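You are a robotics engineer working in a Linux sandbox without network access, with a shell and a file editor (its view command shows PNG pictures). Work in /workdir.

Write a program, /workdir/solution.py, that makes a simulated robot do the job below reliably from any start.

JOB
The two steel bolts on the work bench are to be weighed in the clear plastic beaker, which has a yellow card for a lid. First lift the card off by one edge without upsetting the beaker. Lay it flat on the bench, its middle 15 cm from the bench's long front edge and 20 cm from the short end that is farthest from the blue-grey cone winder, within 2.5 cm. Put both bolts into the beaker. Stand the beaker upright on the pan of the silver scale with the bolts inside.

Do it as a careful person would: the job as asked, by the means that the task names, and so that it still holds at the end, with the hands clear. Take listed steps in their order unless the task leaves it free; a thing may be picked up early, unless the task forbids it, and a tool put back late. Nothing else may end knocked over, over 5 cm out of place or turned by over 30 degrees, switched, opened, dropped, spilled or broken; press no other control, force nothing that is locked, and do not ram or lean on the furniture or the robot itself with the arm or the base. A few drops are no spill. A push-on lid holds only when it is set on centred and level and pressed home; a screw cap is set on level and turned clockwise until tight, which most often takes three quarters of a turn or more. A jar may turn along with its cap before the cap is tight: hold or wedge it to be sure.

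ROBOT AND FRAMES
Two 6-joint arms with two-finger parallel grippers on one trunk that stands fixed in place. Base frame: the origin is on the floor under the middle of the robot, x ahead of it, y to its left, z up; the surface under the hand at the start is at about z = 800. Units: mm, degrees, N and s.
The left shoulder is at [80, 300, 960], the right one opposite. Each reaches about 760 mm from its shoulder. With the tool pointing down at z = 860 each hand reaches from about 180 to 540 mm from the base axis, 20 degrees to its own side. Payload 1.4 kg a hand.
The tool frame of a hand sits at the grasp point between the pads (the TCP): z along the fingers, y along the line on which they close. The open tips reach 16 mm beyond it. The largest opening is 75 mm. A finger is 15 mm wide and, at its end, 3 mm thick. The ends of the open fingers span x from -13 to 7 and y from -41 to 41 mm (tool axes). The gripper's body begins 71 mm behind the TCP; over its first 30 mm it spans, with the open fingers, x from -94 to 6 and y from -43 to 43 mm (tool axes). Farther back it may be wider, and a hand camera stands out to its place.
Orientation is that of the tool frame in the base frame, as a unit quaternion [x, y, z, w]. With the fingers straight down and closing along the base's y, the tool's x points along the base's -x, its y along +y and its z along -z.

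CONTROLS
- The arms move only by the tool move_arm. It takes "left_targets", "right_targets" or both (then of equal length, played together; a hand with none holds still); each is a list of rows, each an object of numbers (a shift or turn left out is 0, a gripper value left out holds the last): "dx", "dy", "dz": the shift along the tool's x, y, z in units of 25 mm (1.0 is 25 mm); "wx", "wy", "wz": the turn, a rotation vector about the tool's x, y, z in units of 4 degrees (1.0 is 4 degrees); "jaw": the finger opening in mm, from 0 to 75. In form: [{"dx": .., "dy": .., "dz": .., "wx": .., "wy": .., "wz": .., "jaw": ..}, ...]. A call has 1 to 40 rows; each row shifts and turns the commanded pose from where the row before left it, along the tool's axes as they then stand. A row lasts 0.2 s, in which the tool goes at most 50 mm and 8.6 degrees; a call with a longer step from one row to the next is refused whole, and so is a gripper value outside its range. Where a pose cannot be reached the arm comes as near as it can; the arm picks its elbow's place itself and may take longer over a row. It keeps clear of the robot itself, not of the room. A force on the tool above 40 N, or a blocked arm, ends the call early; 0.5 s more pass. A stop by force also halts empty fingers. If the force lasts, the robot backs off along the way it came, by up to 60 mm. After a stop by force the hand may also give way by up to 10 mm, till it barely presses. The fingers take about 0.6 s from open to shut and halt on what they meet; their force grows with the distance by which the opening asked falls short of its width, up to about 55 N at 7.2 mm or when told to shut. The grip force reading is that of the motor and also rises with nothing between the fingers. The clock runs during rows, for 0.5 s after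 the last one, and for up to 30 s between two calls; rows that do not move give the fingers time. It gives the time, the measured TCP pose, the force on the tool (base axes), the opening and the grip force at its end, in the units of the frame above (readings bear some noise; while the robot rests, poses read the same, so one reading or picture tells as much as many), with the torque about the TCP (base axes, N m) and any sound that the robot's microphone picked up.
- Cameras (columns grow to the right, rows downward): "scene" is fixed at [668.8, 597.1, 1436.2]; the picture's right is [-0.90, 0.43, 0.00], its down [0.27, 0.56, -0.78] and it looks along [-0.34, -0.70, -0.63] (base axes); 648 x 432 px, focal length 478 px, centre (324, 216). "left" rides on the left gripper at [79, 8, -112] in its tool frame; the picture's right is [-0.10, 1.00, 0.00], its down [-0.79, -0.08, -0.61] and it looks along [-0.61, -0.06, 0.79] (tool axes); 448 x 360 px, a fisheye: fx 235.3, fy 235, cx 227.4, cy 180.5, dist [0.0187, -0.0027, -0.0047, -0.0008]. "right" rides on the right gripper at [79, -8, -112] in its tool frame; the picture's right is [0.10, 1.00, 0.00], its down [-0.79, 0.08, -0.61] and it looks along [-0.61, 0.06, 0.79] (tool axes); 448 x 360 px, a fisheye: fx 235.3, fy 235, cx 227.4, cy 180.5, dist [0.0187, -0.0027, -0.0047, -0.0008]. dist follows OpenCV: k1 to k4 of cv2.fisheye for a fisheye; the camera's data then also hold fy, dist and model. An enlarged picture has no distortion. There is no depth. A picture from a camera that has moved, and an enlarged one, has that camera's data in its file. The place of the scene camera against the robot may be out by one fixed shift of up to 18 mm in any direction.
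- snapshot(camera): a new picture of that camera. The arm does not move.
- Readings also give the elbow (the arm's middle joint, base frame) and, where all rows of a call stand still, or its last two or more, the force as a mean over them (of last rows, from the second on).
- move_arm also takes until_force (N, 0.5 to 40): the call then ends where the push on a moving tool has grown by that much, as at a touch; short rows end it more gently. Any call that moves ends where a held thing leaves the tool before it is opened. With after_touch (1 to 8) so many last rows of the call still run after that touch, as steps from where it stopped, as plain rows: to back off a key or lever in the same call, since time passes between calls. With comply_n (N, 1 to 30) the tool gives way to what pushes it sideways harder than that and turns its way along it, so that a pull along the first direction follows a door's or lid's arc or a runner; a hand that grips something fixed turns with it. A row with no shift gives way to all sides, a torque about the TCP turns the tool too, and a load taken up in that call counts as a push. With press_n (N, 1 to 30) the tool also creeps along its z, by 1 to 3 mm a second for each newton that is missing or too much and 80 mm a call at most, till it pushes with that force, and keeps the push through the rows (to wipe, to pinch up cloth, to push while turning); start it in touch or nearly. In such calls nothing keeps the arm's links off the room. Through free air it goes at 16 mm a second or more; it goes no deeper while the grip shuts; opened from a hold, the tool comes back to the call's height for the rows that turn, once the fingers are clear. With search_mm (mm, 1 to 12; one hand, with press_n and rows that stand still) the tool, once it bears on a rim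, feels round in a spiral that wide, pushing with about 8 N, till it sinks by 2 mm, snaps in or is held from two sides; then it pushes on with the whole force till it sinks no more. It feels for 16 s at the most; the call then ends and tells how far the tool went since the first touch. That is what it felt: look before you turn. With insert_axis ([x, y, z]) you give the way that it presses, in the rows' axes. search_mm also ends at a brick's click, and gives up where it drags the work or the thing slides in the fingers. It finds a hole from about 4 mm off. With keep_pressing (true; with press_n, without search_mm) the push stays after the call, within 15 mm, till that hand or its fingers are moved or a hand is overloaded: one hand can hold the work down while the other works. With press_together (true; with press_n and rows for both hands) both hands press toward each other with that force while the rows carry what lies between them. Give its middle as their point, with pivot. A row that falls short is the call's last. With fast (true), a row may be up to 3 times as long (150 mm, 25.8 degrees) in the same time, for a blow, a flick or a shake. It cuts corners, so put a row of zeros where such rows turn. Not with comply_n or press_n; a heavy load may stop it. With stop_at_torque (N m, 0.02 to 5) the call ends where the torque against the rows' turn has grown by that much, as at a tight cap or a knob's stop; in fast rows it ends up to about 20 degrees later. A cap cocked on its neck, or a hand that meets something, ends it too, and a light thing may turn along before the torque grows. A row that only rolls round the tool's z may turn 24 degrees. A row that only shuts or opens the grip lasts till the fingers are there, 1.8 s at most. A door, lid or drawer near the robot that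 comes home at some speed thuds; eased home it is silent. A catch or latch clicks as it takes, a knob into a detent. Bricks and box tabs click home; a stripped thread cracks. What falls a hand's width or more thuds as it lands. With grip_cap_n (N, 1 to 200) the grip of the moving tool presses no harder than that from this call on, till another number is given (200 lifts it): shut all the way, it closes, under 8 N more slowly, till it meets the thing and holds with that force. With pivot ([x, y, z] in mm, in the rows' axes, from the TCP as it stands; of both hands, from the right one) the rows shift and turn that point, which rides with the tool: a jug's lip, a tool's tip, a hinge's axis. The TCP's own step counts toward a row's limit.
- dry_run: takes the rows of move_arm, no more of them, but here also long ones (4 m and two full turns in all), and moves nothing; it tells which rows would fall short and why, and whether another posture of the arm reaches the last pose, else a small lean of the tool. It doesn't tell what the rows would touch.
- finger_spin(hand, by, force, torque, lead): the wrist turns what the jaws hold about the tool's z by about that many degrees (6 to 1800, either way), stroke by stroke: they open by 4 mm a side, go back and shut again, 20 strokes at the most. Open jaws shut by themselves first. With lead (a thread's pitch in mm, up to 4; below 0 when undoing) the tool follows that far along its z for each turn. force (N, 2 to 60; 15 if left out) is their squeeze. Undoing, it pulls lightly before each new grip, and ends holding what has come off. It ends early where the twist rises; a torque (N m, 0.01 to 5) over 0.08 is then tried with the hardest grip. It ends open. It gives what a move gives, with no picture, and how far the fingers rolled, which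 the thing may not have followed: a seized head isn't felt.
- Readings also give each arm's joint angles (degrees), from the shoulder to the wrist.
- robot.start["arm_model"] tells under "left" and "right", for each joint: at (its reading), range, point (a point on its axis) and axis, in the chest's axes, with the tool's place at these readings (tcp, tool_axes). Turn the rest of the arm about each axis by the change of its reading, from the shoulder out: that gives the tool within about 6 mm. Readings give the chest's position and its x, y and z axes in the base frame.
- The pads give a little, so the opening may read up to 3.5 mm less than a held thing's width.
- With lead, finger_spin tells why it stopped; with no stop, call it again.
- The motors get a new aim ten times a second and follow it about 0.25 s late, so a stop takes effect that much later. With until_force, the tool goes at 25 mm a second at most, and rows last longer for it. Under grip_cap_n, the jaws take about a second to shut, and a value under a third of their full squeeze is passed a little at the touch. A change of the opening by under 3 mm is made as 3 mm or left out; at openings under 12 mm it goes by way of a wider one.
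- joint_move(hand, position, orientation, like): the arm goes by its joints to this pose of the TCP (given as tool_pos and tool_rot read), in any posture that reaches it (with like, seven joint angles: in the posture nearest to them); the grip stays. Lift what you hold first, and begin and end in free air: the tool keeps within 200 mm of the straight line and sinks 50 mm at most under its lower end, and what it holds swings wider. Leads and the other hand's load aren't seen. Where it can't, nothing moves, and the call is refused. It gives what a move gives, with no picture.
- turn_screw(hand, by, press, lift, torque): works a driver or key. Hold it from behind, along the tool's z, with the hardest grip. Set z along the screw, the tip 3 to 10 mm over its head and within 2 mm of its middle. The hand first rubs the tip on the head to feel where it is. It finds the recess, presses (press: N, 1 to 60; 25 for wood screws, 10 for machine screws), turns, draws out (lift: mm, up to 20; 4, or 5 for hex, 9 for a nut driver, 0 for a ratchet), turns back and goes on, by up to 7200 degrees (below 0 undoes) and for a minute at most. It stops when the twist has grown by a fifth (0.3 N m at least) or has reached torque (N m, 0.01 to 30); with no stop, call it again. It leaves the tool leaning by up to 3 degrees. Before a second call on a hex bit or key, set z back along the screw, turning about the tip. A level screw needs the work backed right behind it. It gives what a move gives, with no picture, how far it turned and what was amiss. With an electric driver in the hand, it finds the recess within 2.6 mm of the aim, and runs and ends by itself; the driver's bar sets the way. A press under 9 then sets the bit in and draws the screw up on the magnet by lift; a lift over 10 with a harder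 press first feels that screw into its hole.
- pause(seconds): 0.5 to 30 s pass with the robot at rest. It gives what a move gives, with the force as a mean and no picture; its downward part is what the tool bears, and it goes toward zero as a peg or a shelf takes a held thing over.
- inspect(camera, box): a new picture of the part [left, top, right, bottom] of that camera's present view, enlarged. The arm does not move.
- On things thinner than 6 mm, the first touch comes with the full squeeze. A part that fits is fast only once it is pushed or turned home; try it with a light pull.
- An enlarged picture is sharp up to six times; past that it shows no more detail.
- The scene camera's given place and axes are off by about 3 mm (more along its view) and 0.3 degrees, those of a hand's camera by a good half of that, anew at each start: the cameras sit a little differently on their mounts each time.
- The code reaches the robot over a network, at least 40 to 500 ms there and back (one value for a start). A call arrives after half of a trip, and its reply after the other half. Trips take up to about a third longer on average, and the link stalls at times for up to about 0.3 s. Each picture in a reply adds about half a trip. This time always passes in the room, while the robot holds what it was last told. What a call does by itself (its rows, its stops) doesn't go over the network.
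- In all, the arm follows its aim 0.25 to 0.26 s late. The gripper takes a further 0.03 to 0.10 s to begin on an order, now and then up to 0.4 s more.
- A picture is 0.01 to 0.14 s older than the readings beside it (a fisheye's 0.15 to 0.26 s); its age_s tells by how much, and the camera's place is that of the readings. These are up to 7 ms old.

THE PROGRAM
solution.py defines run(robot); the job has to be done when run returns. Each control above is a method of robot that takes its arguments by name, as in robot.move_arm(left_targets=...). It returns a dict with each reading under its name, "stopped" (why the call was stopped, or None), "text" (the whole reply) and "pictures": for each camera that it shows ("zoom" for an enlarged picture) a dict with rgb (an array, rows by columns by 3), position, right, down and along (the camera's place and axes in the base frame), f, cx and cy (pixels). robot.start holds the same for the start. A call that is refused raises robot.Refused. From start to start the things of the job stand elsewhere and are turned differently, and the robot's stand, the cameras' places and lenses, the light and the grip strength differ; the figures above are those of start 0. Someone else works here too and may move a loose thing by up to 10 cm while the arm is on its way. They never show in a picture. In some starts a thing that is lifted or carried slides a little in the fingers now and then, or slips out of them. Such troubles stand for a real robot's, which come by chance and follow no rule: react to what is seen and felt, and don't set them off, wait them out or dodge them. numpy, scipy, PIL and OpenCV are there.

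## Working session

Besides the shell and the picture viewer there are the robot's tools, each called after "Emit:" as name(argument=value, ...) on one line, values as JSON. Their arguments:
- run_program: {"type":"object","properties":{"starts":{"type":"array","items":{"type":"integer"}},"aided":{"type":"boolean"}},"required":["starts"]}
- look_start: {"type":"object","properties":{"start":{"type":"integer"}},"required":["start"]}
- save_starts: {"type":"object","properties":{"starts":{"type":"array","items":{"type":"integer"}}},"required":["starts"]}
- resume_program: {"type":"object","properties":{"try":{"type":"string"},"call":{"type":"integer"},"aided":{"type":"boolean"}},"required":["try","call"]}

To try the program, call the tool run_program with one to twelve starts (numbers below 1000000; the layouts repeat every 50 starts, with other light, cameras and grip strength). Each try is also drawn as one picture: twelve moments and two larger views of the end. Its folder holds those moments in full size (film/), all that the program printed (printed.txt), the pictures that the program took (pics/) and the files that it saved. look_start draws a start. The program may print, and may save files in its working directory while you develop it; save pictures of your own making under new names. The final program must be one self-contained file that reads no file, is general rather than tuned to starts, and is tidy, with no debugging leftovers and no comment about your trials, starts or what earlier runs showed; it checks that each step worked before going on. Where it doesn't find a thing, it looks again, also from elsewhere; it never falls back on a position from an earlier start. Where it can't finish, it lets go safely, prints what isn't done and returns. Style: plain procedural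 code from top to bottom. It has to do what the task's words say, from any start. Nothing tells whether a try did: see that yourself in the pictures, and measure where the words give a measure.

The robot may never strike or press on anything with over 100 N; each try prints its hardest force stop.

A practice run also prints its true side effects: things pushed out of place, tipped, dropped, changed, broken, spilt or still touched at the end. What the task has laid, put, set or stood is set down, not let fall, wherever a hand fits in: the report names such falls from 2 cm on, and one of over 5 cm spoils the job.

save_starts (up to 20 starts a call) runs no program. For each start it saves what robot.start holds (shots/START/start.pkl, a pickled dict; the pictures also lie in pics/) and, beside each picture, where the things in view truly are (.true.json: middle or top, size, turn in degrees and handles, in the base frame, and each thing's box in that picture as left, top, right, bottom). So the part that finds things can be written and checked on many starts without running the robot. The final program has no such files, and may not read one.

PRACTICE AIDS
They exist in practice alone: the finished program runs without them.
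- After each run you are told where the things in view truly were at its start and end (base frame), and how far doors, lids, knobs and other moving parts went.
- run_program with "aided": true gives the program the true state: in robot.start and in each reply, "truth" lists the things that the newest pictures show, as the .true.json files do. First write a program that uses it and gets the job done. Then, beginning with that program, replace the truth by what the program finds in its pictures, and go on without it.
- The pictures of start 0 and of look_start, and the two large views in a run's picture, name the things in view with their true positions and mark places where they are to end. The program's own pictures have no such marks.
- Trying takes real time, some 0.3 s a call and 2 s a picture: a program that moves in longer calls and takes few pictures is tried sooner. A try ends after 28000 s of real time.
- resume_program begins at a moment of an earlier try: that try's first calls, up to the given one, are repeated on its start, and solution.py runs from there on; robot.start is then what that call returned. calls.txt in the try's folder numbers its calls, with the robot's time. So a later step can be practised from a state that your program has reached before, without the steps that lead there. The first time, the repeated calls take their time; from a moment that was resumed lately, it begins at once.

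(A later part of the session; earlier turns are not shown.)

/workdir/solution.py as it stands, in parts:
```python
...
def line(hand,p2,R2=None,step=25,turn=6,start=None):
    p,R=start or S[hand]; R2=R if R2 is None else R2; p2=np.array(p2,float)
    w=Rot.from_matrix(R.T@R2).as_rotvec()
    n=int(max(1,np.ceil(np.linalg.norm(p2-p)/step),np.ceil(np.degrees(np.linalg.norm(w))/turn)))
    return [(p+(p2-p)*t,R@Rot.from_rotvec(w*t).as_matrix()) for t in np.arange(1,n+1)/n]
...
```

```bash
mkdir -p /workdir/src; cd /workdir/src; cat > a_head.py <<'E'
"""Weigh two bolts in a beaker: card off and laid down, bolts in, beaker onto the scale.

All places are in the base frame, in mm and degrees. `st` is the one dict that holds the
robot, its last readings, the calibration and where the things were last seen.
"""
import itertools

import cv2
import numpy as np
from scipy import ndimage
from scipy.optimize import least_squares
from scipy.spatial.transform import Rotation

# The things of the job.
BENCH_Z = 800.0
CARD_HALF = np.array([63.5, 38.0])
CARD_THICK = 1.5
CARD_GOAL = np.array([150.0, 200.0])  # from the front edge and from the right short end
BEAKER_HEIGHT = 85.0
RIM_RADIUS = 33.5
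FOOT_RADIUS = 28.5
RIM_Z = BENCH_Z + BEAKER_HEIGHT
BOLT_LENGTH = 26.0
HEAD_HEIGHT = 6.4
HEAD_RADIUS = 9.0
SHANK_RADIUS = 5.0
SCALE_HALF = np.array([110.0, 85.0])
SCALE_Z = BENCH_Z + 18.0
PAN_OFFSET = 18.0  # from the scale's middle, away from its display

# The arms.
SIDE = {"left": 1.0, "right": -1.0}
UPPER_ARM, FOREARM, FOREARM_BEND, WRIST_LINK = 264.0, 252.2, 13.76, 74.0
WRIST_TO_TCP = np.array([44.0, 0.0, 166.4])
JOINT_LOW = np.array([-140.0, -88.0, 26.0, -88.0, -88.0, -118.0])
JOINT_HIGH = np.array([140.0, 118.0, 175.0, 88.0, 88.0, 118.0])
HOME_JOINTS = np.array([0.0, 26.8, 93.2, 60.0, 0.0, 0.0])
WRIST_SAG = 0.0025  # degrees for each mm of lever that the hand's weight has on a wrist joint
SHOULDER_PLAY = 0.14
UP = np.array([0.0, 0.0, 1.0])

# A finger in slices: tool z, the x of its slanted edge, its thickness.
FINGER = np.array([[16, -3, 3], [0, -18, 5.5], [-15, -32, 8], [-35, -53, 16],
                   [-45, -70, 21], [-55, -94, 27], [-72, -94, 30]], float)
FINGER_STRAIGHT_X = 7.0
FINGERTIP = np.array([5.4, 1.7, 15.0])  # the corner that the hand's camera sees; y from the pad


E
cat > b_arm.py <<'E'
# ---------------------------------------------------------------- geometry

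def rot_x(angle):
    c, s = np.cos(np.radians(angle)), np.sin(np.radians(angle))
    return np.array([[1, 0, 0], [0, c, -s], [0, s, c]])


def rot_y(angle):
    c, s = np.cos(np.radians(angle)), np.sin(np.radians(angle))
    return np.array([[c, 0, s], [0, 1, 0], [-s, 0, c]])


def rot_z(angle):
    c, s = np.cos(np.radians(angle)), np.sin(np.radians(angle))
    return np.array([[c, -s, 0], [s, c, 0], [0, 0, 1]])


def rot_vector(degrees):
    return Rotation.from_rotvec(np.radians(degrees)).as_matrix()


def turn_between(first, second):
    """The rotation vector, in the first frame's axes, that turns it into the second."""
    return np.degrees(Rotation.from_matrix(first.T @ second).as_rotvec())


def at_height(point, z):
    return np.array([point[0], point[1], z], float)


def flat_distance(a, b):
    return np.linalg.norm(np.asarray(a)[..., :2] - np.asarray(b)[..., :2], axis=-1)


def outside_rectangle(points, middle, yaw, half, corner=0.0):
    """Signed distance of points from the outline of a level rectangle with round corners."""
    local = np.abs((points[..., :2] - middle[:2]) @ rot_z(yaw)[:2, :2]) - (half - corner)
    return np.linalg.norm(np.maximum(local, 0), axis=-1) + np.minimum(local.max(-1), 0) - corner


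def tool_axes(heading, tilt, roll=0.0):
    """A tool that points down, tilted out toward the heading, then rolled about its z."""
    return rot_z(heading) @ rot_y(180 - tilt) @ rot_z(roll)


# ---------------------------------------------------------------- the arms

def shoulder(hand):
    return np.array([60.0, 300.0 * SIDE[hand], 960.0])


def heading_to(hand, point):
    dx, dy = np.asarray(point)[:2] - shoulder(hand)[:2]
    return np.degrees(np.arctan2(dy, dx))


def forward(hand, q):
    """The tool's place and axes at these joint angles, and the elbow's and wrist's places."""
    turn = rot_z(q[0])
    elbow = shoulder(hand) + turn @ ([20, 0, 0] + rot_y(q[1])[:, 2] * UPPER_ARM)
    knuckle = elbow + turn @ rot_y(q[1] + q[2] - FOREARM_BEND)[:, 2] * FOREARM
    link = turn @ rot_y(q[1] + q[2] + q[3])
    wrist = knuckle + link[:, 2] * WRIST_LINK
    axes = link @ rot_x(q[4]) @ rot_z(q[5])
    return wrist + axes @ WRIST_TO_TCP, axes, (elbow, knuckle, wrist, link)


def inverse(hand, place, axes):
    """The joint angles for a tool pose; out of reach, the elbow comes out straight."""
    wrist = place - axes @ WRIST_TO_TCP - shoulder(hand)
    heading = np.degrees(np.arctan2(wrist[1], wrist[0]))
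    local = rot_z(-heading) @ axes
    pitch = np.degrees(np.arctan2(local[0, 2], local[2, 2])) % 360
    yaw = -np.degrees(np.arcsin(np.clip(local[1, 2], -1, 1)))
    rest = (rot_y(pitch) @ rot_x(yaw)).T @ local
    out = np.hypot(wrist[0], wrist[1]) - 20 - WRIST_LINK * np.sin(np.radians(pitch))
    rise = wrist[2] - WRIST_LINK * np.cos(np.radians(pitch))
    bend = np.arccos(np.clip((out ** 2 + rise ** 2 - UPPER_ARM ** 2 - FOREARM ** 2)
                             / (2 * UPPER_ARM * FOREARM), -1, 1))
    lean = np.degrees(np.arctan2(out, rise)
                      - np.arctan2(FOREARM * np.sin(bend), UPPER_ARM + FOREARM * np.cos(bend)))
    elbow = np.degrees(bend) + FOREARM_BEND
    return np.array([heading, lean, elbow, pitch - lean - elbow, yaw,
                     np.degrees(np.arctan2(rest[1, 0], rest[0, 0]))])


def true_pose(hand, q, errors, lag=0.0):
    """Where the tool truly is at these motor angles.

    errors: six joint offsets, then a shift; the offsets' shift at the home pose is taken out.
    """
    place, axes, (_, knuckle, wrist, link) = forward(hand, q)
    weight = place + axes @ [-40, 0, -110]
    bent = q + errors[:6]
    bent[0] += SHOULDER_PLAY * lag
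    bent[3] += WRIST_SAG * np.cross(UP, weight - knuckle) @ link[:, 1]
    bent[4] += WRIST_SAG * np.cross(UP, weight - wrist) @ link[:, 0]
    place, axes, _ = forward(hand, bent)
    at_home = forward(hand, HOME_JOINTS + errors[:6])[0] - forward(hand, HOME_JOINTS)[0]
    return place - at_home + errors[6:9], axes


def motor_angles(st, hand, place, axes):
    """The motor angles that truly bring the tool to this pose."""
    errors = st["errors"][hand]
    at_home = forward(hand, HOME_JOINTS + errors[:6])[0] - forward(hand, HOME_JOINTS)[0]
    wanted = inverse(hand, place + at_home - errors[6:9], axes)
    q = wanted - errors[:6]
    got = true_pose(hand, q, errors)
    return q + wanted - inverse(hand, got[0] + at_home - errors[6:9], got[1])


def joint_room(q):
    return min((q - JOINT_LOW).min(), (JOINT_HIGH - q).min())


def reach_room(st, hand, poses):
    return min(joint_room(motor_angles(st, hand, *pose)) for pose in poses)


def read_pose(reply, hand):
    return (np.array(reply[hand + "_tool_pos"], float),
            Rotation.from_quat(reply[hand + "_tool_rot"]).as_matrix())


def read_joints(st, hand):
    """The motor angles, and to which side the first joint trails its aim (-1 to 1)."""
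    a, side = st["reply"][hand + "_joint angles"], SIDE[hand]
    q = np.array([-side * a[0], a[1], a[3], a[4], side * (90 - a[5]), -side * a[6]])
    fine = inverse(hand, *read_pose(st["reply"], hand))
    q = fine if np.abs(fine - q).max() < 1.5 else q
    return q, np.tanh((q[0] - st["aim"][hand][0]) / 0.1)


def tool_pose(st, hand):
    q, lag = read_joints(st, hand)
    return true_pose(hand, q, st["errors"][hand], lag)


def finger_points(jaw):
    """Points on the outer faces and edges of both fingers, in the tool frame."""
    points = []
    for z in np.arange(16.0, -73.0, -4.0):
        edge, thick = (np.interp(-z, -FINGER[:, 0], FINGER[:, k]) for k in (1, 2))
        for x in np.linspace(edge, FINGER_STRAIGHT_X, 2 + int(-edge / 25)):
            points += [[x, side * (jaw / 2 + thick), z] for side in (-1, 1)]
    return np.array(points)


def hand_points(jaw):
    """Points on the fingers, the rails, the motor and the camera, in the tool frame."""
    rails = itertools.product((-94, -60, -25, 7), (-47, 0, 47), (-72, -97))
    motor = itertools.product((-76, -44, -12), (-30, 0, 30), (-125, -160))
    camera = itertools.product((30, 72, 104), (-24, 24), (-106, -140))
    return np.vstack([finger_points(jaw), list(rails), list(motor), list(camera)])


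HAND_POINTS = {jaw: hand_points(jaw) for jaw in range(0, 80, 5)}


def hand_cloud(place, axes, jaw):
    return place + HAND_POINTS[int(5 * round(jaw / 5))] @ axes.T


def gap_to_things(points, things):
    """The least distance from points to things given as upright cylinders (x, y, radius, top)."""
    gap = np.inf
    for x, y, radius, top in things:
        gap = min(gap, np.maximum(flat_distance(points, (x, y)) - radius, points[:, 2] - top).min())
    return gap


def arm_gap(st, hand, pose, jaw, things):
    """How far the hand and wrist stay from the things and from the scale."""
    _, _, (elbow, knuckle, wrist, _) = forward(hand, motor_angles(st, hand, *pose))
    joints = np.array([wrist, knuckle, (knuckle + elbow) / 2])
    points = hand_cloud(*pose, jaw)
    gap = min(gap_to_things(points, things), gap_to_things(joints, things) - 48,
              joints[:, 2].min() - 48 - BENCH_Z)
    if st["scale"] is not None:
        beside = outside_rectangle(points, st["scale"], st["scale"][2], SCALE_HALF)
        gap = min(gap, np.maximum(beside, points[:, 2] - SCALE_Z - 3).min())
    return gap


# ---------------------------------------------------------------- motion

def play(st, hand, joint_path, jaw=None, **options):
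    """Aims the arm at each of these motor angles in turn. Returns why it stopped, or None."""
    place, axes, _ = forward(hand, st["aim"][hand])
    rows = []
    for q in joint_path:
        next_place, next_axes, _ = forward(hand, q)
        shift, turn = axes.T @ (next_place - place), turn_between(axes, next_axes)
        parts = int(max(np.linalg.norm(shift) / 48, np.linalg.norm(turn) / 8.4)) + 1
        for part in range(parts):
            values = np.r_[rot_vector(turn * part / parts).T @ shift / 25, turn / 4] / parts
            rows.append(dict(zip(("dx", "dy", "dz", "wx", "wy", "wz"), values.tolist())))
        place, axes = next_place, next_axes
    if jaw is not None:
        st["jaw"][hand] = rows[0]["jaw"] = float(jaw)
    st["aim"][hand] = np.array(joint_path[-1])
    for first in range(0, len(rows), 40):
        st["reply"] = st["robot"].move_arm(**{hand + "_targets": rows[first:first + 40]}, **options)
        if st["reply"]["stopped"]:
            st["aim"][hand] = read_joints(st, hand)[0]
            return st["reply"]["stopped"]
    return None


def straight_poses(start, end, step, turn_step=6.0):
    turn = turn_between(start[1], end[1])
    count = int(max(np.linalg.norm(end[0] - start[0]) / step, np.linalg.norm(turn) / turn_step)) + 1
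    return [(start[0] + (end[0] - start[0]) * t, start[1] @ rot_vector(turn * t))
            for t in np.arange(1, count + 1) / count]


def follow(st, hand, poses, **options):
    """Moves through true tool poses; the aim keeps the lead that it has over the motors."""
    q, lag = read_joints(st, hand)
    lead = np.clip(st["aim"][hand] - q, -2.5, 2.5)
    lead[0] -= SHOULDER_PLAY * lag
    return play(st, hand, [motor_angles(st, hand, *pose) + lead for pose in poses], **options)


def move_line(st, hand, place, axes=None, step=15.0, within=None, **options):
    """A straight move; with `within`, corrected till the tool is that near."""
    start = tool_pose(st, hand)
    end = (np.asarray(place, float), start[1] if axes is None else axes)
    stopped = follow(st, hand, straight_poses(start, end, step), **options)
    return stopped or (settle(st, hand, end, within) if within else None)


def settle(st, hand, pose, within):
    """Works off what the joints' friction has left between the tool and a pose."""
    for _ in range(7):
        if np.linalg.norm(tool_pose(st, hand)[0] - pose[0]) < within:
            break
        stopped = follow(st, hand, [pose])
        if stopped:
            return stopped
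    return None


def travel(st, hand, place, axes, floor, jaw=None, step=30.0, hang=0.0):
    """A long move by the joints; the hand, and what hangs below it, stays over the floor height."""
    opening = max(st["jaw"][hand], jaw or 0.0)
    start, end = st["aim"][hand], motor_angles(st, hand, place, axes)
    count = int(np.abs(end - start).max() / 2) + 2
    poses = [true_pose(hand, start + (end - start) * t, st["errors"][hand])
             for t in np.linspace(0, 1, count)]
    raised = [(p + UP * max(0.0, floor + hang - hand_cloud(p, a, opening)[:, 2].min()), a)
              for p, a in poses]
    corners = [poses[0]] + raised + [poses[-1]]
    fine = [pose for a, b in zip(corners, corners[1:]) for pose in straight_poses(a, b, 5.0, 1.5)]
    path, last = [], poses[0]
    for pose in fine[:-1]:
        if (np.linalg.norm(pose[0] - last[0]) > step - 5
                or np.linalg.norm(turn_between(last[1], pose[1])) > 6):
            path.append(np.clip(motor_angles(st, hand, *pose), JOINT_LOW, JOINT_HIGH))
            last = pose
    return play(st, hand, path + [end], jaw)


def set_jaw(st, hand, jaw, force=None):
    """Opens or shuts the fingers, waits for them and returns the opening."""
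    options = {} if force is None else {"grip_cap_n": force}
    play(st, hand, [st["aim"][hand]] * (8 if force else 3), jaw, **options)
    return st["reply"][hand + "_width"]


def park(st, hand):
    """Draws the hand up and back, out of the scene camera's way."""
    if not st["parked"][hand]:
        travel(st, hand, np.array([265.0, 340.0 * SIDE[hand], 975.0]), tool_axes(0, 0),
               RIM_Z + 25, step=45.0)
    st["parked"][hand] = True


E
cat > c_cam.py <<'E'
# ---------------------------------------------------------------- cameras

def camera_pose(st, view, errors=None):
    """The camera's true place and axes (columns: right, down, along) for a picture."""
    errors = st["errors"][view["camera"]] if errors is None else errors
    place = np.asarray(view["position"], float)
    axes = np.array([view["right"], view["down"], view["along"]], float).T
    if view["camera"] == "scene":
        return place + errors[:3], rot_vector(errors[3:]) @ axes
    read_place, read_axes, _ = forward(view["camera"], view["joints"])
    tool_place, tool = true_pose(view["camera"], view["joints"], errors, view["lag"])
    return (tool_place + tool @ (read_axes.T @ (place - read_place) + errors[9:12]),
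            tool @ rot_vector(errors[12:15]) @ read_axes.T @ axes)


def make_view(st, camera, picture):
    view = dict(picture, camera=camera)
    if camera != "scene":
        view["joints"], view["lag"] = read_joints(st, camera)
        view["jaw"] = st["reply"][camera + "_width"]
    view["grey"] = view["rgb"].astype(np.float32).mean(-1)
    view["pose"] = camera_pose(st, view)
    return view


def look(st, camera):
    """A whole picture, taken once the arms are at rest."""
    st["reply"] = st["robot"].pause(seconds=0.5)
    return make_view(st, camera, st["robot"].snapshot(camera=camera)["pictures"][camera])


def look_closely(st, camera, point, radius):
    """An enlarged picture of the ball round a point, or None if that is out of view."""
    st["reply"] = st["robot"].pause(seconds=0.5)
    lens = st["lenses"][camera]
    if camera == "scene":
        pose = camera_pose(st, lens)
    else:
        tool_place, tool = tool_pose(st, camera)
        pose = (tool_place + tool @ lens["mount"][0], tool @ lens["mount"][1])
    middle = project(lens, point, pose)
    if not in_picture(lens, middle, 4):
        return None
    size = np.array(lens["rgb"].shape[1::-1], float)
    half = lens["f"] * radius / np.linalg.norm(point - pose[0]) * np.ones(2)
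    half = np.minimum(half * (size / size[1] if camera == "scene" else 1), size / 2 - 1)
    middle = np.clip(middle, half, size - half - 1)
    box = [int(round(v)) for v in np.r_[middle - half, middle + half]]
    return make_view(st, camera, st["robot"].inspect(camera=camera, box=box)["pictures"]["zoom"])


def lens_stretch(view, angle):
    return 1 + sum(k * angle ** (2 * n + 2) for n, k in enumerate(view["dist"]))


def project(view, points, pose=None):
    """The pixels at which points show."""
    place, axes = pose or view["pose"]
    local = (np.asarray(points, float) - place) @ axes
    if view.get("model") == "fisheye":
        off_axis = np.hypot(local[..., 0], local[..., 1]) + 1e-9
        angle = np.minimum(np.arctan2(off_axis, local[..., 2]), 1.5)
        scale = angle * lens_stretch(view, angle) / off_axis
    else:
        scale = 1 / np.maximum(local[..., 2], 1e-3)
    focal = [view["f"], view.get("fy", view["f"])]
    return local[..., :2] * scale[..., None] * focal + [view["cx"] - 0.5, view["cy"] - 0.5]


def pixel_rays(view, pixels):
    """Unit rays through pixels, in the camera's axes."""
    focal = [view["f"], view.get("fy", view["f"])]
    flat = (np.asarray(pixels, float) - [view["cx"] - 0.5, view["cy"] - 0.5]) / focal
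    radius = np.linalg.norm(flat, axis=-1, keepdims=True) + 1e-9
    angle = np.arctan(radius)
    if view.get("model") == "fisheye":
        for _ in range(6):
            angle = radius / lens_stretch(view, angle)
    return np.concatenate([flat / radius * np.sin(angle), np.cos(angle)], -1)


def on_plane(pose, rays, z):
    """Where a camera's rays meet the level plane at height z."""
    rays = rays @ pose[1].T
    return pose[0] + rays * ((z - pose[0][2]) / np.minimum(rays[..., 2:], -1e-3))


def in_picture(view, pixels, border):
    height, width = view["rgb"].shape[:2]
    inside = ((pixels >= border) & (pixels <= [width - 1 - border, height - 1 - border])).all(-1)
    if view.get("model") == "fisheye":
        inside &= flat_distance(pixels, (view["cx"], view["cy"])) < view["f"]
    return inside


def sample(image, pixels):
    return ndimage.map_coordinates(image, [pixels[..., 1], pixels[..., 0]], order=1, mode="nearest")


def own_hand_mask(view, margin=4):
    """The pixels of a hand's picture that its own gripper covers."""
    mask = np.zeros(view["grey"].shape, np.uint8)
    if view["camera"] != "scene":
        place, axes = view["tool"]
        for side in (-1, 1):
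            for pair in zip(FINGER, FINGER[1:]):
                corners = [[x, side * (view["jaw"] / 2 + y), z] for z, edge, thick in pair
                           for x in (edge, FINGER_STRAIGHT_X) for y in (0, thick)]
                pixels = np.clip(project(view, place + np.array(corners) @ axes.T), -5000, 5000)
                cv2.fillConvexPoly(mask, cv2.convexHull(pixels.round().astype(np.int32)), 1)
        body = np.array(list(itertools.product((-94, 7), (-47, 0, 47), (-62, -112))), float)
        pixels = np.clip(project(view, place + body @ axes.T), -5000, 5000)
        cv2.fillConvexPoly(mask, cv2.convexHull(pixels.round().astype(np.int32)), 1)
    return cv2.dilate(mask, np.ones((2 * margin + 1,) * 2, np.uint8)) > 0


E
cat > d_card.py <<'E'
# ---------------------------------------------------------------- seeing the card and the bench

def yellow_patches(view):
    """The yellow patches of a picture, largest first, and its yellowness."""
    red, green, blue = np.moveaxis(view["rgb"].astype(np.float32), -1, 0)
    yellowness = np.minimum(red, green) - blue
    mask = (yellowness > np.maximum(55, 0.4 * green)) & (green > 0.76 * red)
    mask = cv2.morphologyEx(mask.astype(np.uint8), cv2.MORPH_CLOSE, np.ones((3, 3), np.uint8))
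    count, labels, stats, _ = cv2.connectedComponentsWithStats(mask)
    order = sorted(range(1, count), key=lambda k: -stats[k, cv2.CC_STAT_AREA])
    return [labels == k for k in order[:4] if stats[k, cv2.CC_STAT_AREA] > 150], yellowness


def card_outline(view, near=None):
    """Pixels on the card's own edges: not where the picture ends or the robot hides it."""
    patches, yellowness = yellow_patches(view)
    if near is not None:
        patches = [patch for patch in patches if flat_distance(near, on_plane(
            view["pose"], pixel_rays(view, np.argwhere(patch)[::7, ::-1]), near[2])).min() < 110]
    if not patches:
        return np.zeros((0, 2))
    patch = ndimage.binary_fill_holes(patches[0])
    ring = ndimage.binary_dilation(patch, iterations=6) & ~ndimage.binary_dilation(patch, iterations=4)
    full, empty = np.median(yellowness[patch]), np.median(yellowness[ring])
    image = np.where(ndimage.binary_erosion(patch, iterations=2), full, yellowness)
    image = (image * ndimage.binary_dilation(patch, iterations=3)).astype(np.float32)
    fine = cv2.resize(image, None, fx=4, fy=4, interpolation=cv2.INTER_LINEAR) > (full + empty) / 2
    contour = max(cv2.findContours(fine.astype(np.uint8), cv2.RETR_EXTERNAL,
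                                   cv2.CHAIN_APPROX_NONE)[0], key=len)[:, 0]
    pixels = (contour[::len(contour) // 160 + 1] + 0.5) / 4 - 0.5
    darkest = cv2.erode(view["rgb"].max(-1), np.ones((9, 9), np.uint8))
    return pixels[in_picture(view, pixels, 4) & (sample(darkest, pixels) > 75)]


def fit_card(view, pixels, z, free_height=False):
    """The level card (x, y, z, yaw) that fits an outline best, and the share of it that fits."""
    if len(pixels) < 40:
        return None, 0.0
    rays = pixel_rays(view, pixels)

    def misfit(card):
        points = on_plane(view["pose"], rays, card[2] if free_height else z)
        return np.r_[outside_rectangle(points, card, card[3], CARD_HALF), (card[2] - z) / 100]

    (x, y), _, yaw = cv2.minAreaRect(on_plane(view["pose"], rays, z)[:, :2].astype(np.float32))
    fit = min((least_squares(misfit, [x, y, z, yaw + turn], loss="soft_l1", f_scale=0.5)
               for turn in (0, 90)), key=lambda result: result.cost)
    return fit.x, float(np.mean(np.abs(fit.fun) < 2.0))


def find_card(st):
    """The card (x, y, z, yaw) as the scene camera sees it, its picture and its outline there."""
    scene = look(st, "scene")
    for patch in yellow_patches(scene)[0]:
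        middle = on_plane(scene["pose"], pixel_rays(scene, np.argwhere(patch).mean(0)[::-1]), RIM_Z)
        view = look_closely(st, "scene", middle, 85.0) if middle[0] > 150 else None
        if view is None:
            continue
        pixels = card_outline(view)
        card, share = fit_card(view, pixels, RIM_Z, free_height=True)
        if share > 0.7 and BENCH_Z - 35 < card[2] < RIM_Z + 35:
            return card, view, pixels
    return None, None, None


def bench_edge_line(bench, edge, along, inward=0.0):
    """Points along the front edge (0) or the right end (1); bench is its corner's x, y and yaw."""
    along, inward = np.broadcast_arrays(along, inward)
    local = np.stack([inward, along] if edge == 0 else [along, inward], -1)
    flat = bench[:2] + local @ rot_z(bench[2])[:2, :2].T
    return np.concatenate([flat, np.full(flat.shape[:-1] + (1,), BENCH_Z)], -1)


def guess_bench(views):
    """The bench's near right corner, from where bright top meets dark floor along a long line."""
    def best_line(bench, edge, along, offsets):
        scores = np.zeros(len(offsets))
        for view in views:
            inner, outer = (project(view, bench_edge_line(bench, edge, along, offsets[:, None] + d))
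                            for d in (6, -6))
            seen = in_picture(view, inner, 2) & in_picture(view, outer, 2)
            step = sample(view["grey"], inner) - sample(view["grey"], outer)
            scores += (np.clip(step, -60, 60) * seen).sum(1)
        scores = ndimage.uniform_filter1d(scores, 5)
        return scores.max(), offsets[scores.argmax()]

    _, front, yaw = max(best_line(np.array([0, 0, yaw]), 0, np.arange(-300, 300, 10.0),
                                  np.arange(150, 500, 2.0)) + (yaw,) for yaw in range(-10, 11, 2))
    bench = np.r_[rot_z(yaw)[:2, 0] * front, yaw]
    _, end = best_line(bench, 1, np.arange(10, 400, 10.0), np.arange(-650, -220, 2.0))
    return np.r_[bench_edge_line(bench, 0, end)[:2], yaw]


def bench_edge_pixels(view, bench, edge, reach):
    """Pixels on one edge of the bench, sought this many pixels to each side of where it should be."""
    along = np.arange(15.0, 900.0 if edge == 0 else 450.0, 12.0)
    middle, ahead, inner = (project(view, bench_edge_line(bench, edge, along + a, b))
                            for a, b in ((0, 0), (1, 0), (0, 2)))
    normal = (ahead - middle)[:, ::-1] * [-1, 1]
    normal *= np.sign(((inner - middle) * normal).sum(1, keepdims=True))
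    normal /= np.linalg.norm(normal, axis=1, keepdims=True) + 1e-9
    steps = np.arange(-reach - 4, reach + 4.1, 0.5)
    pixels = middle[:, None] + steps[:, None] * normal[:, None]
    profiles = sample(cv2.GaussianBlur(view["grey"], (0, 0), 0.6), pixels)
    top = np.percentile(view["grey"], 85)
    found = []
    for k in np.flatnonzero(in_picture(view, pixels, 2).all(1)):
        slope = np.gradient(profiles[k]).clip(0)
        j = 8 + slope[8:-8].argmax()
        dark, bright = profiles[k, j - 7], profiles[k, j + 7]
        if bright > 0.72 * top and 0.24 * top < dark < bright - 0.2 * top:
            window = slice(j - 5, j + 6)
            found.append(middle[k] + normal[k] * np.average(steps[window], weights=slope[window]))
    return np.array(found).reshape(-1, 2)


def fingertip_pixels(view):
    """(side, pixel) for each open fingertip that stands out against something bright."""
    place, axes = view["tool"]
    found = []
    for side in (-1, 1):
        tip = (FINGERTIP + [0, view["jaw"] / 2, 0]) * [1, side, 1]
        left, top = project(view, place + axes @ tip).astype(int) - [12, 12]
        window = cv2.resize(view["grey"][top:top + 32, left:left + 24], None, fx=6, fy=6,
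                            interpolation=cv2.INTER_CUBIC)
        finger, behind = np.percentile(window, 3), np.median(window[:30])
        labels, _ = ndimage.label(window < (finger + behind) / 2)
        if behind - finger > 90 and labels[-1].any():
            rows, columns = np.nonzero(labels == np.bincount(labels[-1][labels[-1] > 0]).argmax())
            end = columns[rows < rows.min() + 12]
            if 12 < rows.min() < 140 and np.ptp(end) < 48:
                found.append((side, np.array([end.mean() + 0.5, rows.min()]) / 6 - 0.5 + [left, top]))
    return found


# ---------------------------------------------------------------- calibration

def viewing_pose(st, hand, target, radius, roll, floor=RIM_Z + 35, distance=190.0):
    """A tool pose from which the hand's camera looks down on a place, clear of its fingers."""
    mount_place, mount = st["lenses"][hand]["mount"]
    best = (np.inf, None)
    for tilt, swing, away, aside in itertools.product(
            (10, 25, 40, 55), (-25, 0, 25), distance * np.array([1, 1.2, 1.45, 1.8]), (-0.4, 0, 0.4)):
        axes = tool_axes(heading_to(hand, target) + swing, tilt, roll)
        sight = axes @ mount @ [aside, -0.12 - radius / away, 1.0]
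        sight /= np.linalg.norm(sight)
        place = target - sight * away - axes @ mount_place
        cost = away / -min(sight[2], -0.01) + 40 * abs(aside) + abs(swing)
        if (cost < best[0] and hand_cloud(place, axes, 75)[:, 2].min() > floor
                and reach_room(st, hand, [(place, axes)]) > 6):
            best = (cost, (place, axes))
    return best[1]


def adjust(st, views, card, bench):
    """Fits the arms' and cameras' errors, the card and the bench to the marks seen in the views."""
    arm_spread = np.r_[[0.25] * 3, [3.0] * 3, [1.0] * 3, [2.5] * 3, [0.2] * 3]
    spread = np.r_[arm_spread, arm_spread, [12.0] * 3, [0.3] * 3, 50, 50, 0.5, 20, 50, 50, 5]
    usual = np.r_[np.zeros(36), card[:2], RIM_Z + CARD_THICK, card[3], bench]
    parts = {"left": slice(0, 15), "right": slice(15, 30), "scene": slice(30, 36)}

    def misfit(values):
        card, bench = values[36:40], values[40:]
        out = [(values - usual) / spread]
        for view in views:
            errors = values[parts[view["camera"]]]
            pose = camera_pose(st, view, errors)
            points = on_plane(pose, view["card_rays"], card[2])
            sharpness = min(view["f"], 900.0) / np.linalg.norm(points - pose[0], axis=1)
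            out.append(0.4 * sharpness * outside_rectangle(points, card, card[3], CARD_HALF))
            for edge, rays in enumerate(view["edge_rays"]):
                normal = np.cross(*(bench_edge_line(bench, edge, np.array([0.0, 500.0])) - pose[0]))
                out.append(0.6 * view["f"] * rays @ pose[1].T @ normal / np.linalg.norm(normal))
            for side, pixel in view["tips"]:
                place, axes = true_pose(view["camera"], view["joints"], errors, view["lag"])
                tip = (FINGERTIP + [0, view["jaw"] / 2, 0]) * [1, side, 1]
                out.append(project(view, place + axes @ tip, pose) - pixel)
        return np.concatenate(out)

    start = np.r_[st["errors"]["left"], st["errors"]["right"], st["errors"]["scene"], usual[36:]]
    fit = least_squares(misfit, start, x_scale=spread, loss="soft_l1", max_nfev=25)
    st["errors"] = {camera: fit.x[part] for camera, part in parts.items()}
    for view in views:
        view["pose"] = camera_pose(st, view)
    return fit.x[36:40], fit.x[40:], float(np.median(np.abs(fit.fun[len(start):])))


def calibrate(st):
    """Both hands look at the card and the bench's edges, to learn where they truly are."""
    card, close_view, outline = find_card(st)
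    if card is None:
        return False
    st["errors"]["scene"][2] += RIM_Z + CARD_THICK - card[2]
    card[2] = RIM_Z + CARD_THICK
    views = [close_view, look(st, "scene")]
    for hand in ("left", "right"):
        for roll in (-65, 0, 65):
            pose = viewing_pose(st, hand, card[:3], 55.0, roll)
            if pose is not None:
                travel(st, hand, *pose, RIM_Z + 35, jaw=75, step=45.0)
                views.append(look(st, hand))
        park(st, hand)
    card_now = find_card(st)[0]
    if card_now is None or flat_distance(card_now, card) > 2.0:
        return False
    for view in views:
        view["pose"] = camera_pose(st, view)
        pixels = outline if view is close_view else card_outline(view, card[:3])
        view["card_rays"], view["edge_rays"] = pixel_rays(view, pixels), []
        view["tips"] = fingertip_pixels(view) if view["camera"] != "scene" else []
    card, _, _ = adjust(st, views, card, np.zeros(3))
    bench = guess_bench(views[1:])
    for reach in (8, 3):
        for view in views[1:]:
            view["edge_rays"] = [pixel_rays(view, bench_edge_pixels(view, bench, edge, reach))
                                 for edge in (0, 1)]
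        card, bench, misfit = adjust(st, views, card, bench)
    st["card"], st["bench"], st["views"] = card, bench, views
    seen = [sum(len(view["edge_rays"][edge]) for view in views[1:]) for edge in (0, 1)]
    return misfit < 0.5 and min(seen) >= 8


E
python3 - <<'E'
import re
s=open('c_cam.py').read()
s=s.replace('''        view["jaw"] = st["reply"][camera + "_width"]
''','''        view["jaw"], view["tool"] = st["reply"][camera + "_width"], tool_pose(st, camera)
''')
open('c_cam.py','w').write(s)
s=open('b_arm.py').read()
s=s.replace('''        st["jaw"][hand] = rows[0]["jaw"] = float(jaw)
''','''        st["jaw"][hand] = rows[0]["jaw"] = float(jaw)
    st["parked"][hand] = False
''')
open('b_arm.py','w').write(s)
E
cat > y_state.py <<'E'
def new_state(robot):
    start = robot.start
    st = {"robot": robot, "reply": start, "lenses": {},
          "aim": {hand: inverse(hand, *read_pose(start, hand)) for hand in SIDE},
          "jaw": {hand: start[hand + "_width"] for hand in SIDE},
          "parked": {hand: False for hand in SIDE},
          "errors": {"left": np.zeros(15), "right": np.zeros(15), "scene": np.zeros(6)},
          "bench": None, "card": None, "beaker": None, "scale": None, "bolts": []}
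    for camera in ("scene", "left", "right"):
        lens = st["lenses"][camera] = make_view(st, camera, start["pictures"][camera])
        if camera != "scene":
            place, axes = lens["tool"]
            lens["mount"] = (axes.T @ (lens["pose"][0] - place), axes.T @ lens["pose"][1])
    return st


E
cat > dev.py <<'E'

# ---- development wrapper
import pickle, time, traceback
np.set_printoptions(precision=1, suppress=True, linewidth=200)
LOG = []; NOTES = []; TRUTH = {}; VIEWS = []
def dbg(*a):
    NOTES.append('[%d] ' % len(LOG) + ' '.join(str(np.round(x, 2)) if isinstance(x, (float, np.floating)) else str(x) for x in a))
class Proxy:
    def __init__(s, r): s.r = r; s.start = r.start; s.Refused = r.Refused; s.note(r.start)
    def note(s, rep):
        if rep.get('truth'):
            for nm in {t['name'] for t in rep['truth']}: TRUTH[nm] = [t for t in rep['truth'] if t['name'] == nm]
    def __getattr__(s, name):
        def f(**k):
            rep = getattr(s.r, name)(**k); s.note(rep)
            LOG.append((name, k, {a: b for a, b in rep.items() if a not in ('pictures', 'truth')}))
            if rep.get('stopped'): dbg('STOP', rep['stopped'])
            if 'sound' in rep.get('text', ''): dbg([l for l in rep['text'].split('\n') if 'sound' in l])
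            return rep
        return f
_make_view = make_view
def make_view(st, camera, picture):
    v = _make_view(st, camera, picture); v['truth'] = dict(TRUTH); v['call'] = len(LOG); VIEWS.append(v); STATE[0] = st
    import inspect; v['by'] = [f.function for f in inspect.stack(0)[1:5]]
    return v
STATE = [None]
_run = run
def run(robot):
    t0 = time.process_time()
    try: _run(Proxy(robot))
    except Exception: print(traceback.format_exc()[-900:]); dbg(traceback.format_exc())
    dbg('cpu', time.process_time() - t0)
    open('notes.txt', 'w').write('\n'.join(NOTES) + '\n')
    st = {k: v for k, v in STATE[0].items() if k not in ('robot', 'reply', 'views')}
    pickle.dump((LOG, [{k: x for k, x in v.items() if k != 'grey'} for v in VIEWS], st), open('log.pkl', 'wb'))
E
cat > t1.py <<'E'
def run(robot):
    st = new_state(robot)
    for hand in SIDE: park(st, hand)
    ok = calibrate(st)
    dbg(ok, st['card'], TRUTH['batch record card'][0]['centre'], st['bench'], TRUTH['work bench top'][0]['top'])
    for k, e in st['errors'].items(): dbg(k, e)
    for v in st['views']: dbg(v['camera'], len(v['card_rays']), [len(e) for e in v['edge_rays']], len(v['tips']))
E
cat a_head.py b_arm.py c_cam.py d_card.py y_state.py t1.py dev.py > ../solution.py; cd ..; python3 -c "import solution"
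```

```text
(no output)
```

Emit:
run_program(starts=[0,21], aided=true)

```text
start 0: the program ran to its end; ended at 44 s after 32 calls; force stops 0; side effects: none; picture: runs/007_start0/film.png
truly, at the start (base frame, mm): batch record card middle [489.0, -50.0, 886.0], turned 129.0 degrees; work bench top top [570.0, 350.0, 800.0], turned -90.0 degrees; steel bolt middle [479.0, 27.0, 813.0], turned -116.0 degrees; measuring beaker middle [489.0, -50.0, 843.0], turned 129.0 degrees; steel bolt middle [391.0, -37.0, 813.0], turned 98.0 degrees; bench scale pan top [558.0, 200.0, 818.0], turned -90.0 degrees; bench scale tare button middle [454.0, 145.0, 819.0], slid to -0.0 (shut 0.0, open 2.0); bench scale middle [540.0, 200.0, 809.0], turned -90.0 degrees; quilt swatch middle [710.0, 210.0, 808.0]; thickness gauge needle middle [726.0, 397.0, 935.0], turned to 298.8 degrees (shut -5.0, open 305.0); gauge plunger middle [760.0, 400.0, 983.0], slid to 49.8 (shut 0.0, open 50.0); nearly empty cone middle [710.0, 590.0, 884.0], turned 50.0 degrees
truly, at the end (base frame, mm): batch record card middle [489.0, -50.0, 886.0], turned 129.0 degrees; work bench top top [570.0, 350.0, 800.0], turned -90.0 degrees; steel bolt middle [479.0, 27.0, 813.0], turned -116.0 degrees; measuring beaker middle [489.0, -50.0, 843.0], turned 129.0 degrees; steel bolt middle [391.0, -37.0, 813.0], turned 98.0 degrees; bench scale pan top [558.0, 200.0, 818.0], turned -90.0 degrees; bench scale tare button middle [454.0, 145.0, 819.0], slid to -0.0 (shut 0.0, open 2.0); bench scale middle [540.0, 200.0, 809.0], turned -90.0 degrees
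truly, parts that move: bench scale tare button slides from 0 (shut) to 2 (open) mm: -0 at the start, -0 to -0 on the way, -0 at the end; thickness gauge needle turns from -5 (shut) to 305 (open) degrees: 298.8 at the start, 298.8 to 298.8 on the way, 298.8 at the end; gauge plunger slides from 0 (shut) to 50 (open) mm: 49.8 at the start, 49.8 to 49.8 on the way, 49.8 at the end; print button slides from 0 (shut) to 5 (open) mm: -0 at the start, -0 to -0 on the way, -0 at the end

start 21: the program ran to its end; ended at 52 s after 32 calls; force stops 0; side effects: none; picture: runs/007_start21/film.png
truly, at the start (base frame, mm): batch record card middle [672.0, -60.0, 886.0], turned 167.0 degrees; work bench top top [570.0, 300.0, 800.0], turned -90.0 degrees; steel bolt middle [355.0, -46.0, 813.0], turned 78.0 degrees; measuring beaker middle [672.0, -60.0, 843.0], turned 167.0 degrees; steel bolt middle [481.0, -32.0, 813.0], turned 144.0 degrees; bench scale pan top [558.0, 150.0, 818.0], turned -90.0 degrees; bench scale middle [540.0, 150.0, 809.0], turned -90.0 degrees; bench scale tare button middle [454.0, 95.0, 819.0], slid to -0.0 (shut 0.0, open 2.0); thickness gauge needle middle [726.0, 347.0, 935.0], turned to 298.8 degrees (shut -5.0, open 305.0); quilt swatch middle [710.0, 160.0, 808.0]; gauge plunger middle [760.0, 350.0, 983.0], slid to 49.8 (shut 0.0, open 50.0); nearly empty cone middle [710.0, 540.0, 884.0], turned 50.0 degrees; quilt swatch middle [470.0, 700.0, 811.0]
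truly, at the end (base frame, mm): batch record card middle [672.0, -60.0, 886.0], turned 167.0 degrees; work bench top top [570.0, 300.0, 800.0], turned -90.0 degrees; steel bolt middle [355.0, -46.0, 813.0], turned 78.0 degrees; measuring beaker middle [672.0, -60.0, 843.0], turned 167.0 degrees; steel bolt middle [481.0, -32.0, 813.0], turned 144.0 degrees; bench scale pan top [558.0, 150.0, 818.0], turned -90.0 degrees; bench scale tare button middle [454.0, 95.0, 819.0], slid to -0.0 (shut 0.0, open 2.0); bench scale middle [540.0, 150.0, 809.0], turned -90.0 degrees; quilt swatch middle [470.0, 700.0, 811.0]
truly, parts that move: bench scale tare button slides from 0 (shut) to 2 (open) mm: -0 at the start, -0 to -0 on the way, -0 at the end; thickness gauge needle turns from -5 (shut) to 305 (open) degrees: 298.8 at the start, 298.8 to 298.8 on the way, 298.8 at the end; gauge plunger slides from 0 (shut) to 50 (open) mm: 49.8 at the start, 49.8 to 49.8 on the way, 49.8 at the end; print button slides from 0 (shut) to 5 (open) mm: -0 at the start, -0 to -0 on the way, -0 at the end; printer lid turns from 0 (shut) to 105 (open) degrees: -0 at the start, -0 to -0 on the way, -0 at the end
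```

```bash
cd /workdir; cat runs/007_*/notes.txt
```

```text
[32] True [490.6 -50.3 886.7 128.6] [489.0, -50.0, 886.0] [ 341.7 -398.    -0.1] [570.0, 350.0, 800.0]
[32] left [ 0.4 -0.2 -0.   1.  -0.2  0.7 -0.3  0.8 -0.3  2.8  0.7 -4.1  0.   0.   0.2]
[32] right [-0.4 -0.1  0.   2.1 -1.2 -3.4  0.2 -0.8 -0.5  1.8  1.   2.1 -0.  -0.1 -0.2]
[32] scene [12.8  3.3 -1.7  0.   0.1 -0.2]
[32] scene 120 [] 0
[32] scene 130 [52, 37] 0
[32] left 146 [0, 21] 2
[32] left 146 [26, 31] 2
[32] left 158 [27, 28] 2
[32] right 146 [24, 0] 0
[32] right 147 [36, 0] 2
[32] right 138 [0, 14] 2
[32] cpu 5.22
[32] True [676.8 -61.3 888.  167.2] [672.0, -60.0, 886.0] [ 345.2 -447.9   -0. ] [570.0, 300.0, 800.0]
[32] left [-0.3  0.1 -0.1  5.  -2.5  0.4 -0.7  0.1 -1.1 -1.5 -0.3  2.3 -0.2  0.  -0.1]
[32] right [-0.1  0.2  0.5  1.7  1.2 -1.4  0.6 -0.1 -0.8 -1.1 -0.7 -0.8  0.  -0.  -0. ]
[32] scene [16.7  8.8  7.9 -0.1  0.1 -0.1]
[32] scene 157 [] 0
[32] scene 141 [61, 37] 0
[32] left 142 [0, 0] 1
[32] left 141 [0, 18] 1
[32] left 144 [21, 17] 1
[32] right 144 [12, 0] 1
[32] right 153 [0, 0] 2
[32] right 142 [0, 10] 2
[32] cpu 6.68
```

```bash
cd /workdir/src; python3 - <<'E'
s=open('d_card.py').read()
s=s.replace('''def fit_card(view, pixels, z, free_height=False):''','''def card_misfit(pose, rays, card):
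    """How far, in mm, rays pass outside the outline of a level card (x, y, z of its foot, yaw)."""
    return np.minimum(*(outside_rectangle(on_plane(pose, rays, card[2] + rise), card, card[3], CARD_HALF)
                        for rise in (0.0, CARD_THICK)))


def fit_card(view, pixels, z, free_height=False):''')
s=s.replace('''        points = on_plane(view["pose"], rays, card[2] if free_height else z)
        return np.r_[outside_rectangle(points, card, card[3], CARD_HALF), (card[2] - z) / 100]
''','''        return np.r_[card_misfit(view["pose"], rays, card), (card[2] - z) * (0.01 if free_height else 100)]
''')
s=s.replace('''            points = on_plane(pose, view["card_rays"], card[2])
            sharpness = min(view["f"], 900.0) / np.linalg.norm(points - pose[0], axis=1)
            out.append(0.4 * sharpness * outside_rectangle(points, card, card[3], CARD_HALF))
''','''            sharpness = min(view["f"], 900.0) / np.linalg.norm(card[:3] - pose[0])
            out.append(0.4 * sharpness * card_misfit(pose, view["card_rays"], card))
''')
s=s.replace('RIM_Z + CARD_THICK','RIM_Z')
open('d_card.py','w').write(s)
s=open('a_head.py').read()
s=s.replace('CARD_THICK = 1.5','CARD_THICK = 2.0').replace('BEAKER_HEIGHT = 85.0','BEAKER_HEIGHT = 85.3')
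open('a_head.py','w').write(s)
E
cat > f_cardwork.py <<'E'
# ---------------------------------------------------------------- the card

def standing_things(st, beaker=True, but=None):
    """The beaker and the loose bolts as upright cylinders (x, y, radius, top)."""
    things = [(*bolt["place"][:2], 11.0 if bolt["axis"] is None else 17.0, BENCH_Z + BOLT_LENGTH)
              for bolt in st["bolts"] if bolt is not but]
    if beaker:
        things.append((*st["beaker"][:2], RIM_RADIUS + 2.5, st["beaker"][2] + BEAKER_HEIGHT))
    return things


def card_goal(st):
    return bench_edge_line(st["bench"], 0, CARD_GOAL[1], CARD_GOAL[0])


def card_grips():
    """Ways to pinch one edge of the card by its faces, best first.

    Each is given in a frame at the card's middle whose x runs from the pinched edge to the
    opposite one: (cost, that frame's turn on the card, half sizes, TCP place, tool axes).
    """
    grips = []
    for turn, skew, flip in itertools.product((0, 90, 180, 270), (0, 15, -15, 30, -30), (1, -1)):
        half = CARD_HALF if turn % 180 == 0 else CARD_HALF[::-1]
        axes = tool_axes(skew, 90, 90 * flip)
        for aside in ((0, 16, -16) if turn % 180 == 0 else (48, -48)):
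            tip = np.array([20 - half[0], aside, CARD_THICK / 2])
            cost = abs(skew) / 3 + abs(aside) / 3
            grips.append((cost, turn, half, tip - axes @ [2, 0, 16], axes))
    return sorted(grips, key=lambda grip: grip[0])


def card_pick_poses(card, grip):
    """Tool poses before the edge, on it, and lifted."""
    _, turn, _, place, axes = grip
    frame = rot_z(card[3] + turn)
    place, axes = card[:3] + frame @ place + UP, frame @ axes
    return [(place - axes[:, 2] * 42, axes), (place, axes), (place + UP * 22, axes)]


def card_lay_poses(goal, grip, heading):
    """(pose, opening) for each stage of laying the card down with its far edge toward the heading.

    The far edge is set down first; the fingers open, the lower one lets the near edge down
    and draws out from under it.
    """
    _, _, half, place, axes = grip
    frame, slope = rot_z(heading), rot_y(np.degrees(np.arcsin(39 / (2 * half[0] - 4))))
    slope = slope if half[0] > half[1] else rot_y(24)
    far_edge = np.array([half[0], 0, 0])
    touch = (goal + frame @ (far_edge + slope @ (place - far_edge)) + UP * 2, frame @ slope @ axes)
    stages = [((touch[0] + UP * 25, touch[1]), 0), (touch, 0)]
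    tip = goal + frame @ (place + axes @ [2, 0, 16])
    ahead = frame @ axes[:, 2]
    lower = -np.sign(axes[2, 1])
    for pitch, jaw, rise, back in ((30, 12, 20, 0), (42, 28, 9, 3), (42, 28, 5, 5), (42, 28, 5, 38)):
        steep = rot_vector(np.cross(UP, ahead) * pitch) @ frame @ axes
        lower_tip = at_height(tip - ahead * back, BENCH_Z + rise)
        stages.append(((lower_tip - steep @ [2, lower * jaw / 2, 16], steep), jaw))
    return stages


def plan_card_lay(st, hand, grip):
    """(cost, stages) of the best way to lay the card down from this grip, or None."""
    goal, things = card_goal(st), standing_things(st)
    options = []
    for swing in range(-90, 91, 15):
        heading = heading_to(hand, goal) + swing
        stages = card_lay_poses(goal, grip, heading)
        room = reach_room(st, hand, [pose for pose, _ in stages])
        if room < 4:
            continue
        gap = min(arm_gap(st, hand, pose, jaw, things) for pose, jaw in stages)
        spare = min(outside_rectangle(np.array(thing), goal, heading, grip[2]) - thing[2]
                    for thing in things)
        if gap > 6 and spare > 3:
            options.append((max(0, 15 - room) + max(0, 25 - gap) + max(0, 20 - spare)
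                            + abs(swing) / 15, stages))
    return min(options, key=lambda option: option[0], default=None)


def plan_card(st):
    """(hand, grip, laying stages) for the easiest way to take the card off, or None."""
    best = (np.inf, None)
    for grip, hand in itertools.product(card_grips(), ("right", "left")):
        poses = card_pick_poses(st["card"], grip)
        room = reach_room(st, hand, poses + [(poses[0][0] + UP * 70, poses[0][1])])
        cost = grip[0] + max(0, 15 - room) + (8 if hand == "left" else 0)
        if room < 3 or cost >= best[0]:
            continue
        if min(arm_gap(st, hand, pose, 35, standing_things(st)) for pose in poses[:2]) < 5:
            continue
        lay = plan_card_lay(st, hand, grip)
        if lay is not None and cost + lay[0] < best[0]:
            best = (cost + lay[0], (hand, grip, lay[1]))
    return best[1]


E
cd ..; cat > p1.py <<'E'
import json,sys,time,numpy as np
exec(''.join(open('src/'+f).read() for f in ['a_head.py','b_arm.py','c_cam.py','d_card.py','f_cardwork.py']))
def layout(s):
    T={}
    for c in ['scene','left','right']:
        for t in json.load(open(f'shots/{s}/pics/000_{c}.true.json'))['things']: T[(t['name'],tuple(t.get('centre',t.get('top'))))]=t
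    g=lambda n:[t for k,t in T.items() if k[0]==n]
    b=g('work bench top')[0]['top']; c=g('batch record card')[0]
    return dict(errors={h:np.zeros(15) for h in SIDE},bench=np.array([b[0]-230,b[1]-750,0.]),card=np.r_[c['centre'][:2],RIM_Z,c['yaw']],beaker=np.r_[c['centre'][:2],800.],
      scale=np.r_[g('bench scale')[0]['centre'][:2],0.],bolts=[dict(place=np.array(t['centre']),axis=None) for t in g('steel bolt')])
if __name__=='__main__':
  for s in range(40):
    st=layout(s); t=time.time(); p=plan_card(st)
    print(s,st['card'].round(),None if p is None else (p[0],round(p[1][0],1),p[1][1],round(reach_room(st,p[0],card_pick_poses(st['card'],p[1])))),'%.1fs'%(time.time()-t),end=' | ' if s%2==0 else '\n')
E
python3 p1.py
```

```text
0 [489. -50. 885. 129.] ('right', 10.0, 180, 4) 0.5s | 1 [566.   9. 885.  58.] ('right', 5.0, 0, 18) 0.3s
2 [ 609.   15.  885. -158.] ('right', 5.0, 180, 11) 0.4s | 3 [396. -44. 885.  97.] ('left', 16.0, 270, 4) 0.5s
4 [429. -51. 885. 111.] ('right', 10.0, 0, 4) 0.3s | 5 [ 563.   46.  885. -169.] ('left', 0.0, 180, 12) 0.5s
6 [536.  61. 885.  -3.] ('right', 0.0, 0, 20) 0.4s | 7 [426.  92. 885. 100.] ('right', 5.0, 0, 10) 0.4s
8 [533.  55. 885. -80.] ('right', 5.0, 180, 12) 0.5s | 9 [ 522.  -25.  885. -147.] ('left', 5.0, 180, 8) 0.4s
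10 [ 544.   16.  885. -140.] ('right', 10.0, 180, 10) 0.4s | 11 [609.  23. 885.  13.] ('left', 0.0, 0, 23) 0.4s
12 [486. -45. 885.  62.] ('right', 5.0, 0, 7) 0.3s | 13 [540. -10. 885. -90.] ('right', 5.0, 180, 15) 0.6s
14 [440.  -6. 885. -89.] ('right', 10.3, 180, 4) 0.4s | 15 [472. -56. 885. 164.] ('right', 16.0, 270, 12) 0.5s
16 [463. -67. 885.  -6.] ('right', 21.0, 90, 9) 0.8s | 17 [631.  28. 885.  56.] ('right', 0.0, 0, 19) 0.3s
18 [568.  72. 885. -13.] ('right', 0.0, 0, 16) 0.4s | 19 [459.  -3. 885. 161.] ('right', 5.0, 180, 6) 0.4s
20 [ 458.   11.  885. -177.] ('right', 5.0, 180, 6) 0.3s | 21 [672. -60. 885. 167.] ('right', 0.0, 180, 26) 0.4s
22 [640. -61. 885. 109.] ('left', 0.0, 180, 19) 0.3s | 23 [ 662.   -8.  885. -174.] ('right', 0.0, 180, 16) 0.4s
24 [588. -45. 885.  64.] ('right', 0.0, 0, 16) 0.3s | 25 [503.  11. 885.  56.] ('right', 5.0, 0, 5) 0.3s
26 [425.  -4. 885.  60.] ('right', 21.0, 270, 4) 0.5s | 27 [422.  49. 885. -52.] ('right', 15.3, 180, 4) 0.3s
28 [444. -52. 885.  11.] ('left', 0.0, 0, 3) 0.4s | 29 [496.  96. 885. -33.] ('right', 10.0, 0, 15) 0.4s
30 [ 590. -128.  885.   80.] ('right', 5.0, 0, 12) 0.4s | 31 [522. -14. 885. -57.] ('left', 5.0, 0, 9) 0.3s
32 [ 553.   95.  885. -130.] ('right', 5.0, 180, 13) 0.4s | 33 [613. -43. 885.   2.] ('right', 5.0, 0, 18) 0.4s
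34 [529.  12. 885. 171.] ('right', 0.0, 180, 16) 0.4s | 35 [514. -58. 885.  18.] ('left', 5.0, 0, 19) 0.4s
36 [607. -16. 885. -18.] ('right', 0.0, 0, 11) 0.5s | 37 [546. -28. 885. -91.] ('right', 5.0, 180, 14) 0.5s
38 [438.  12. 885. -82.] ('right', 5.0, 180, 7) 0.4s | 39 [559. -32. 885.  82.] ('right', 5.0, 0, 15) 0.4s
```

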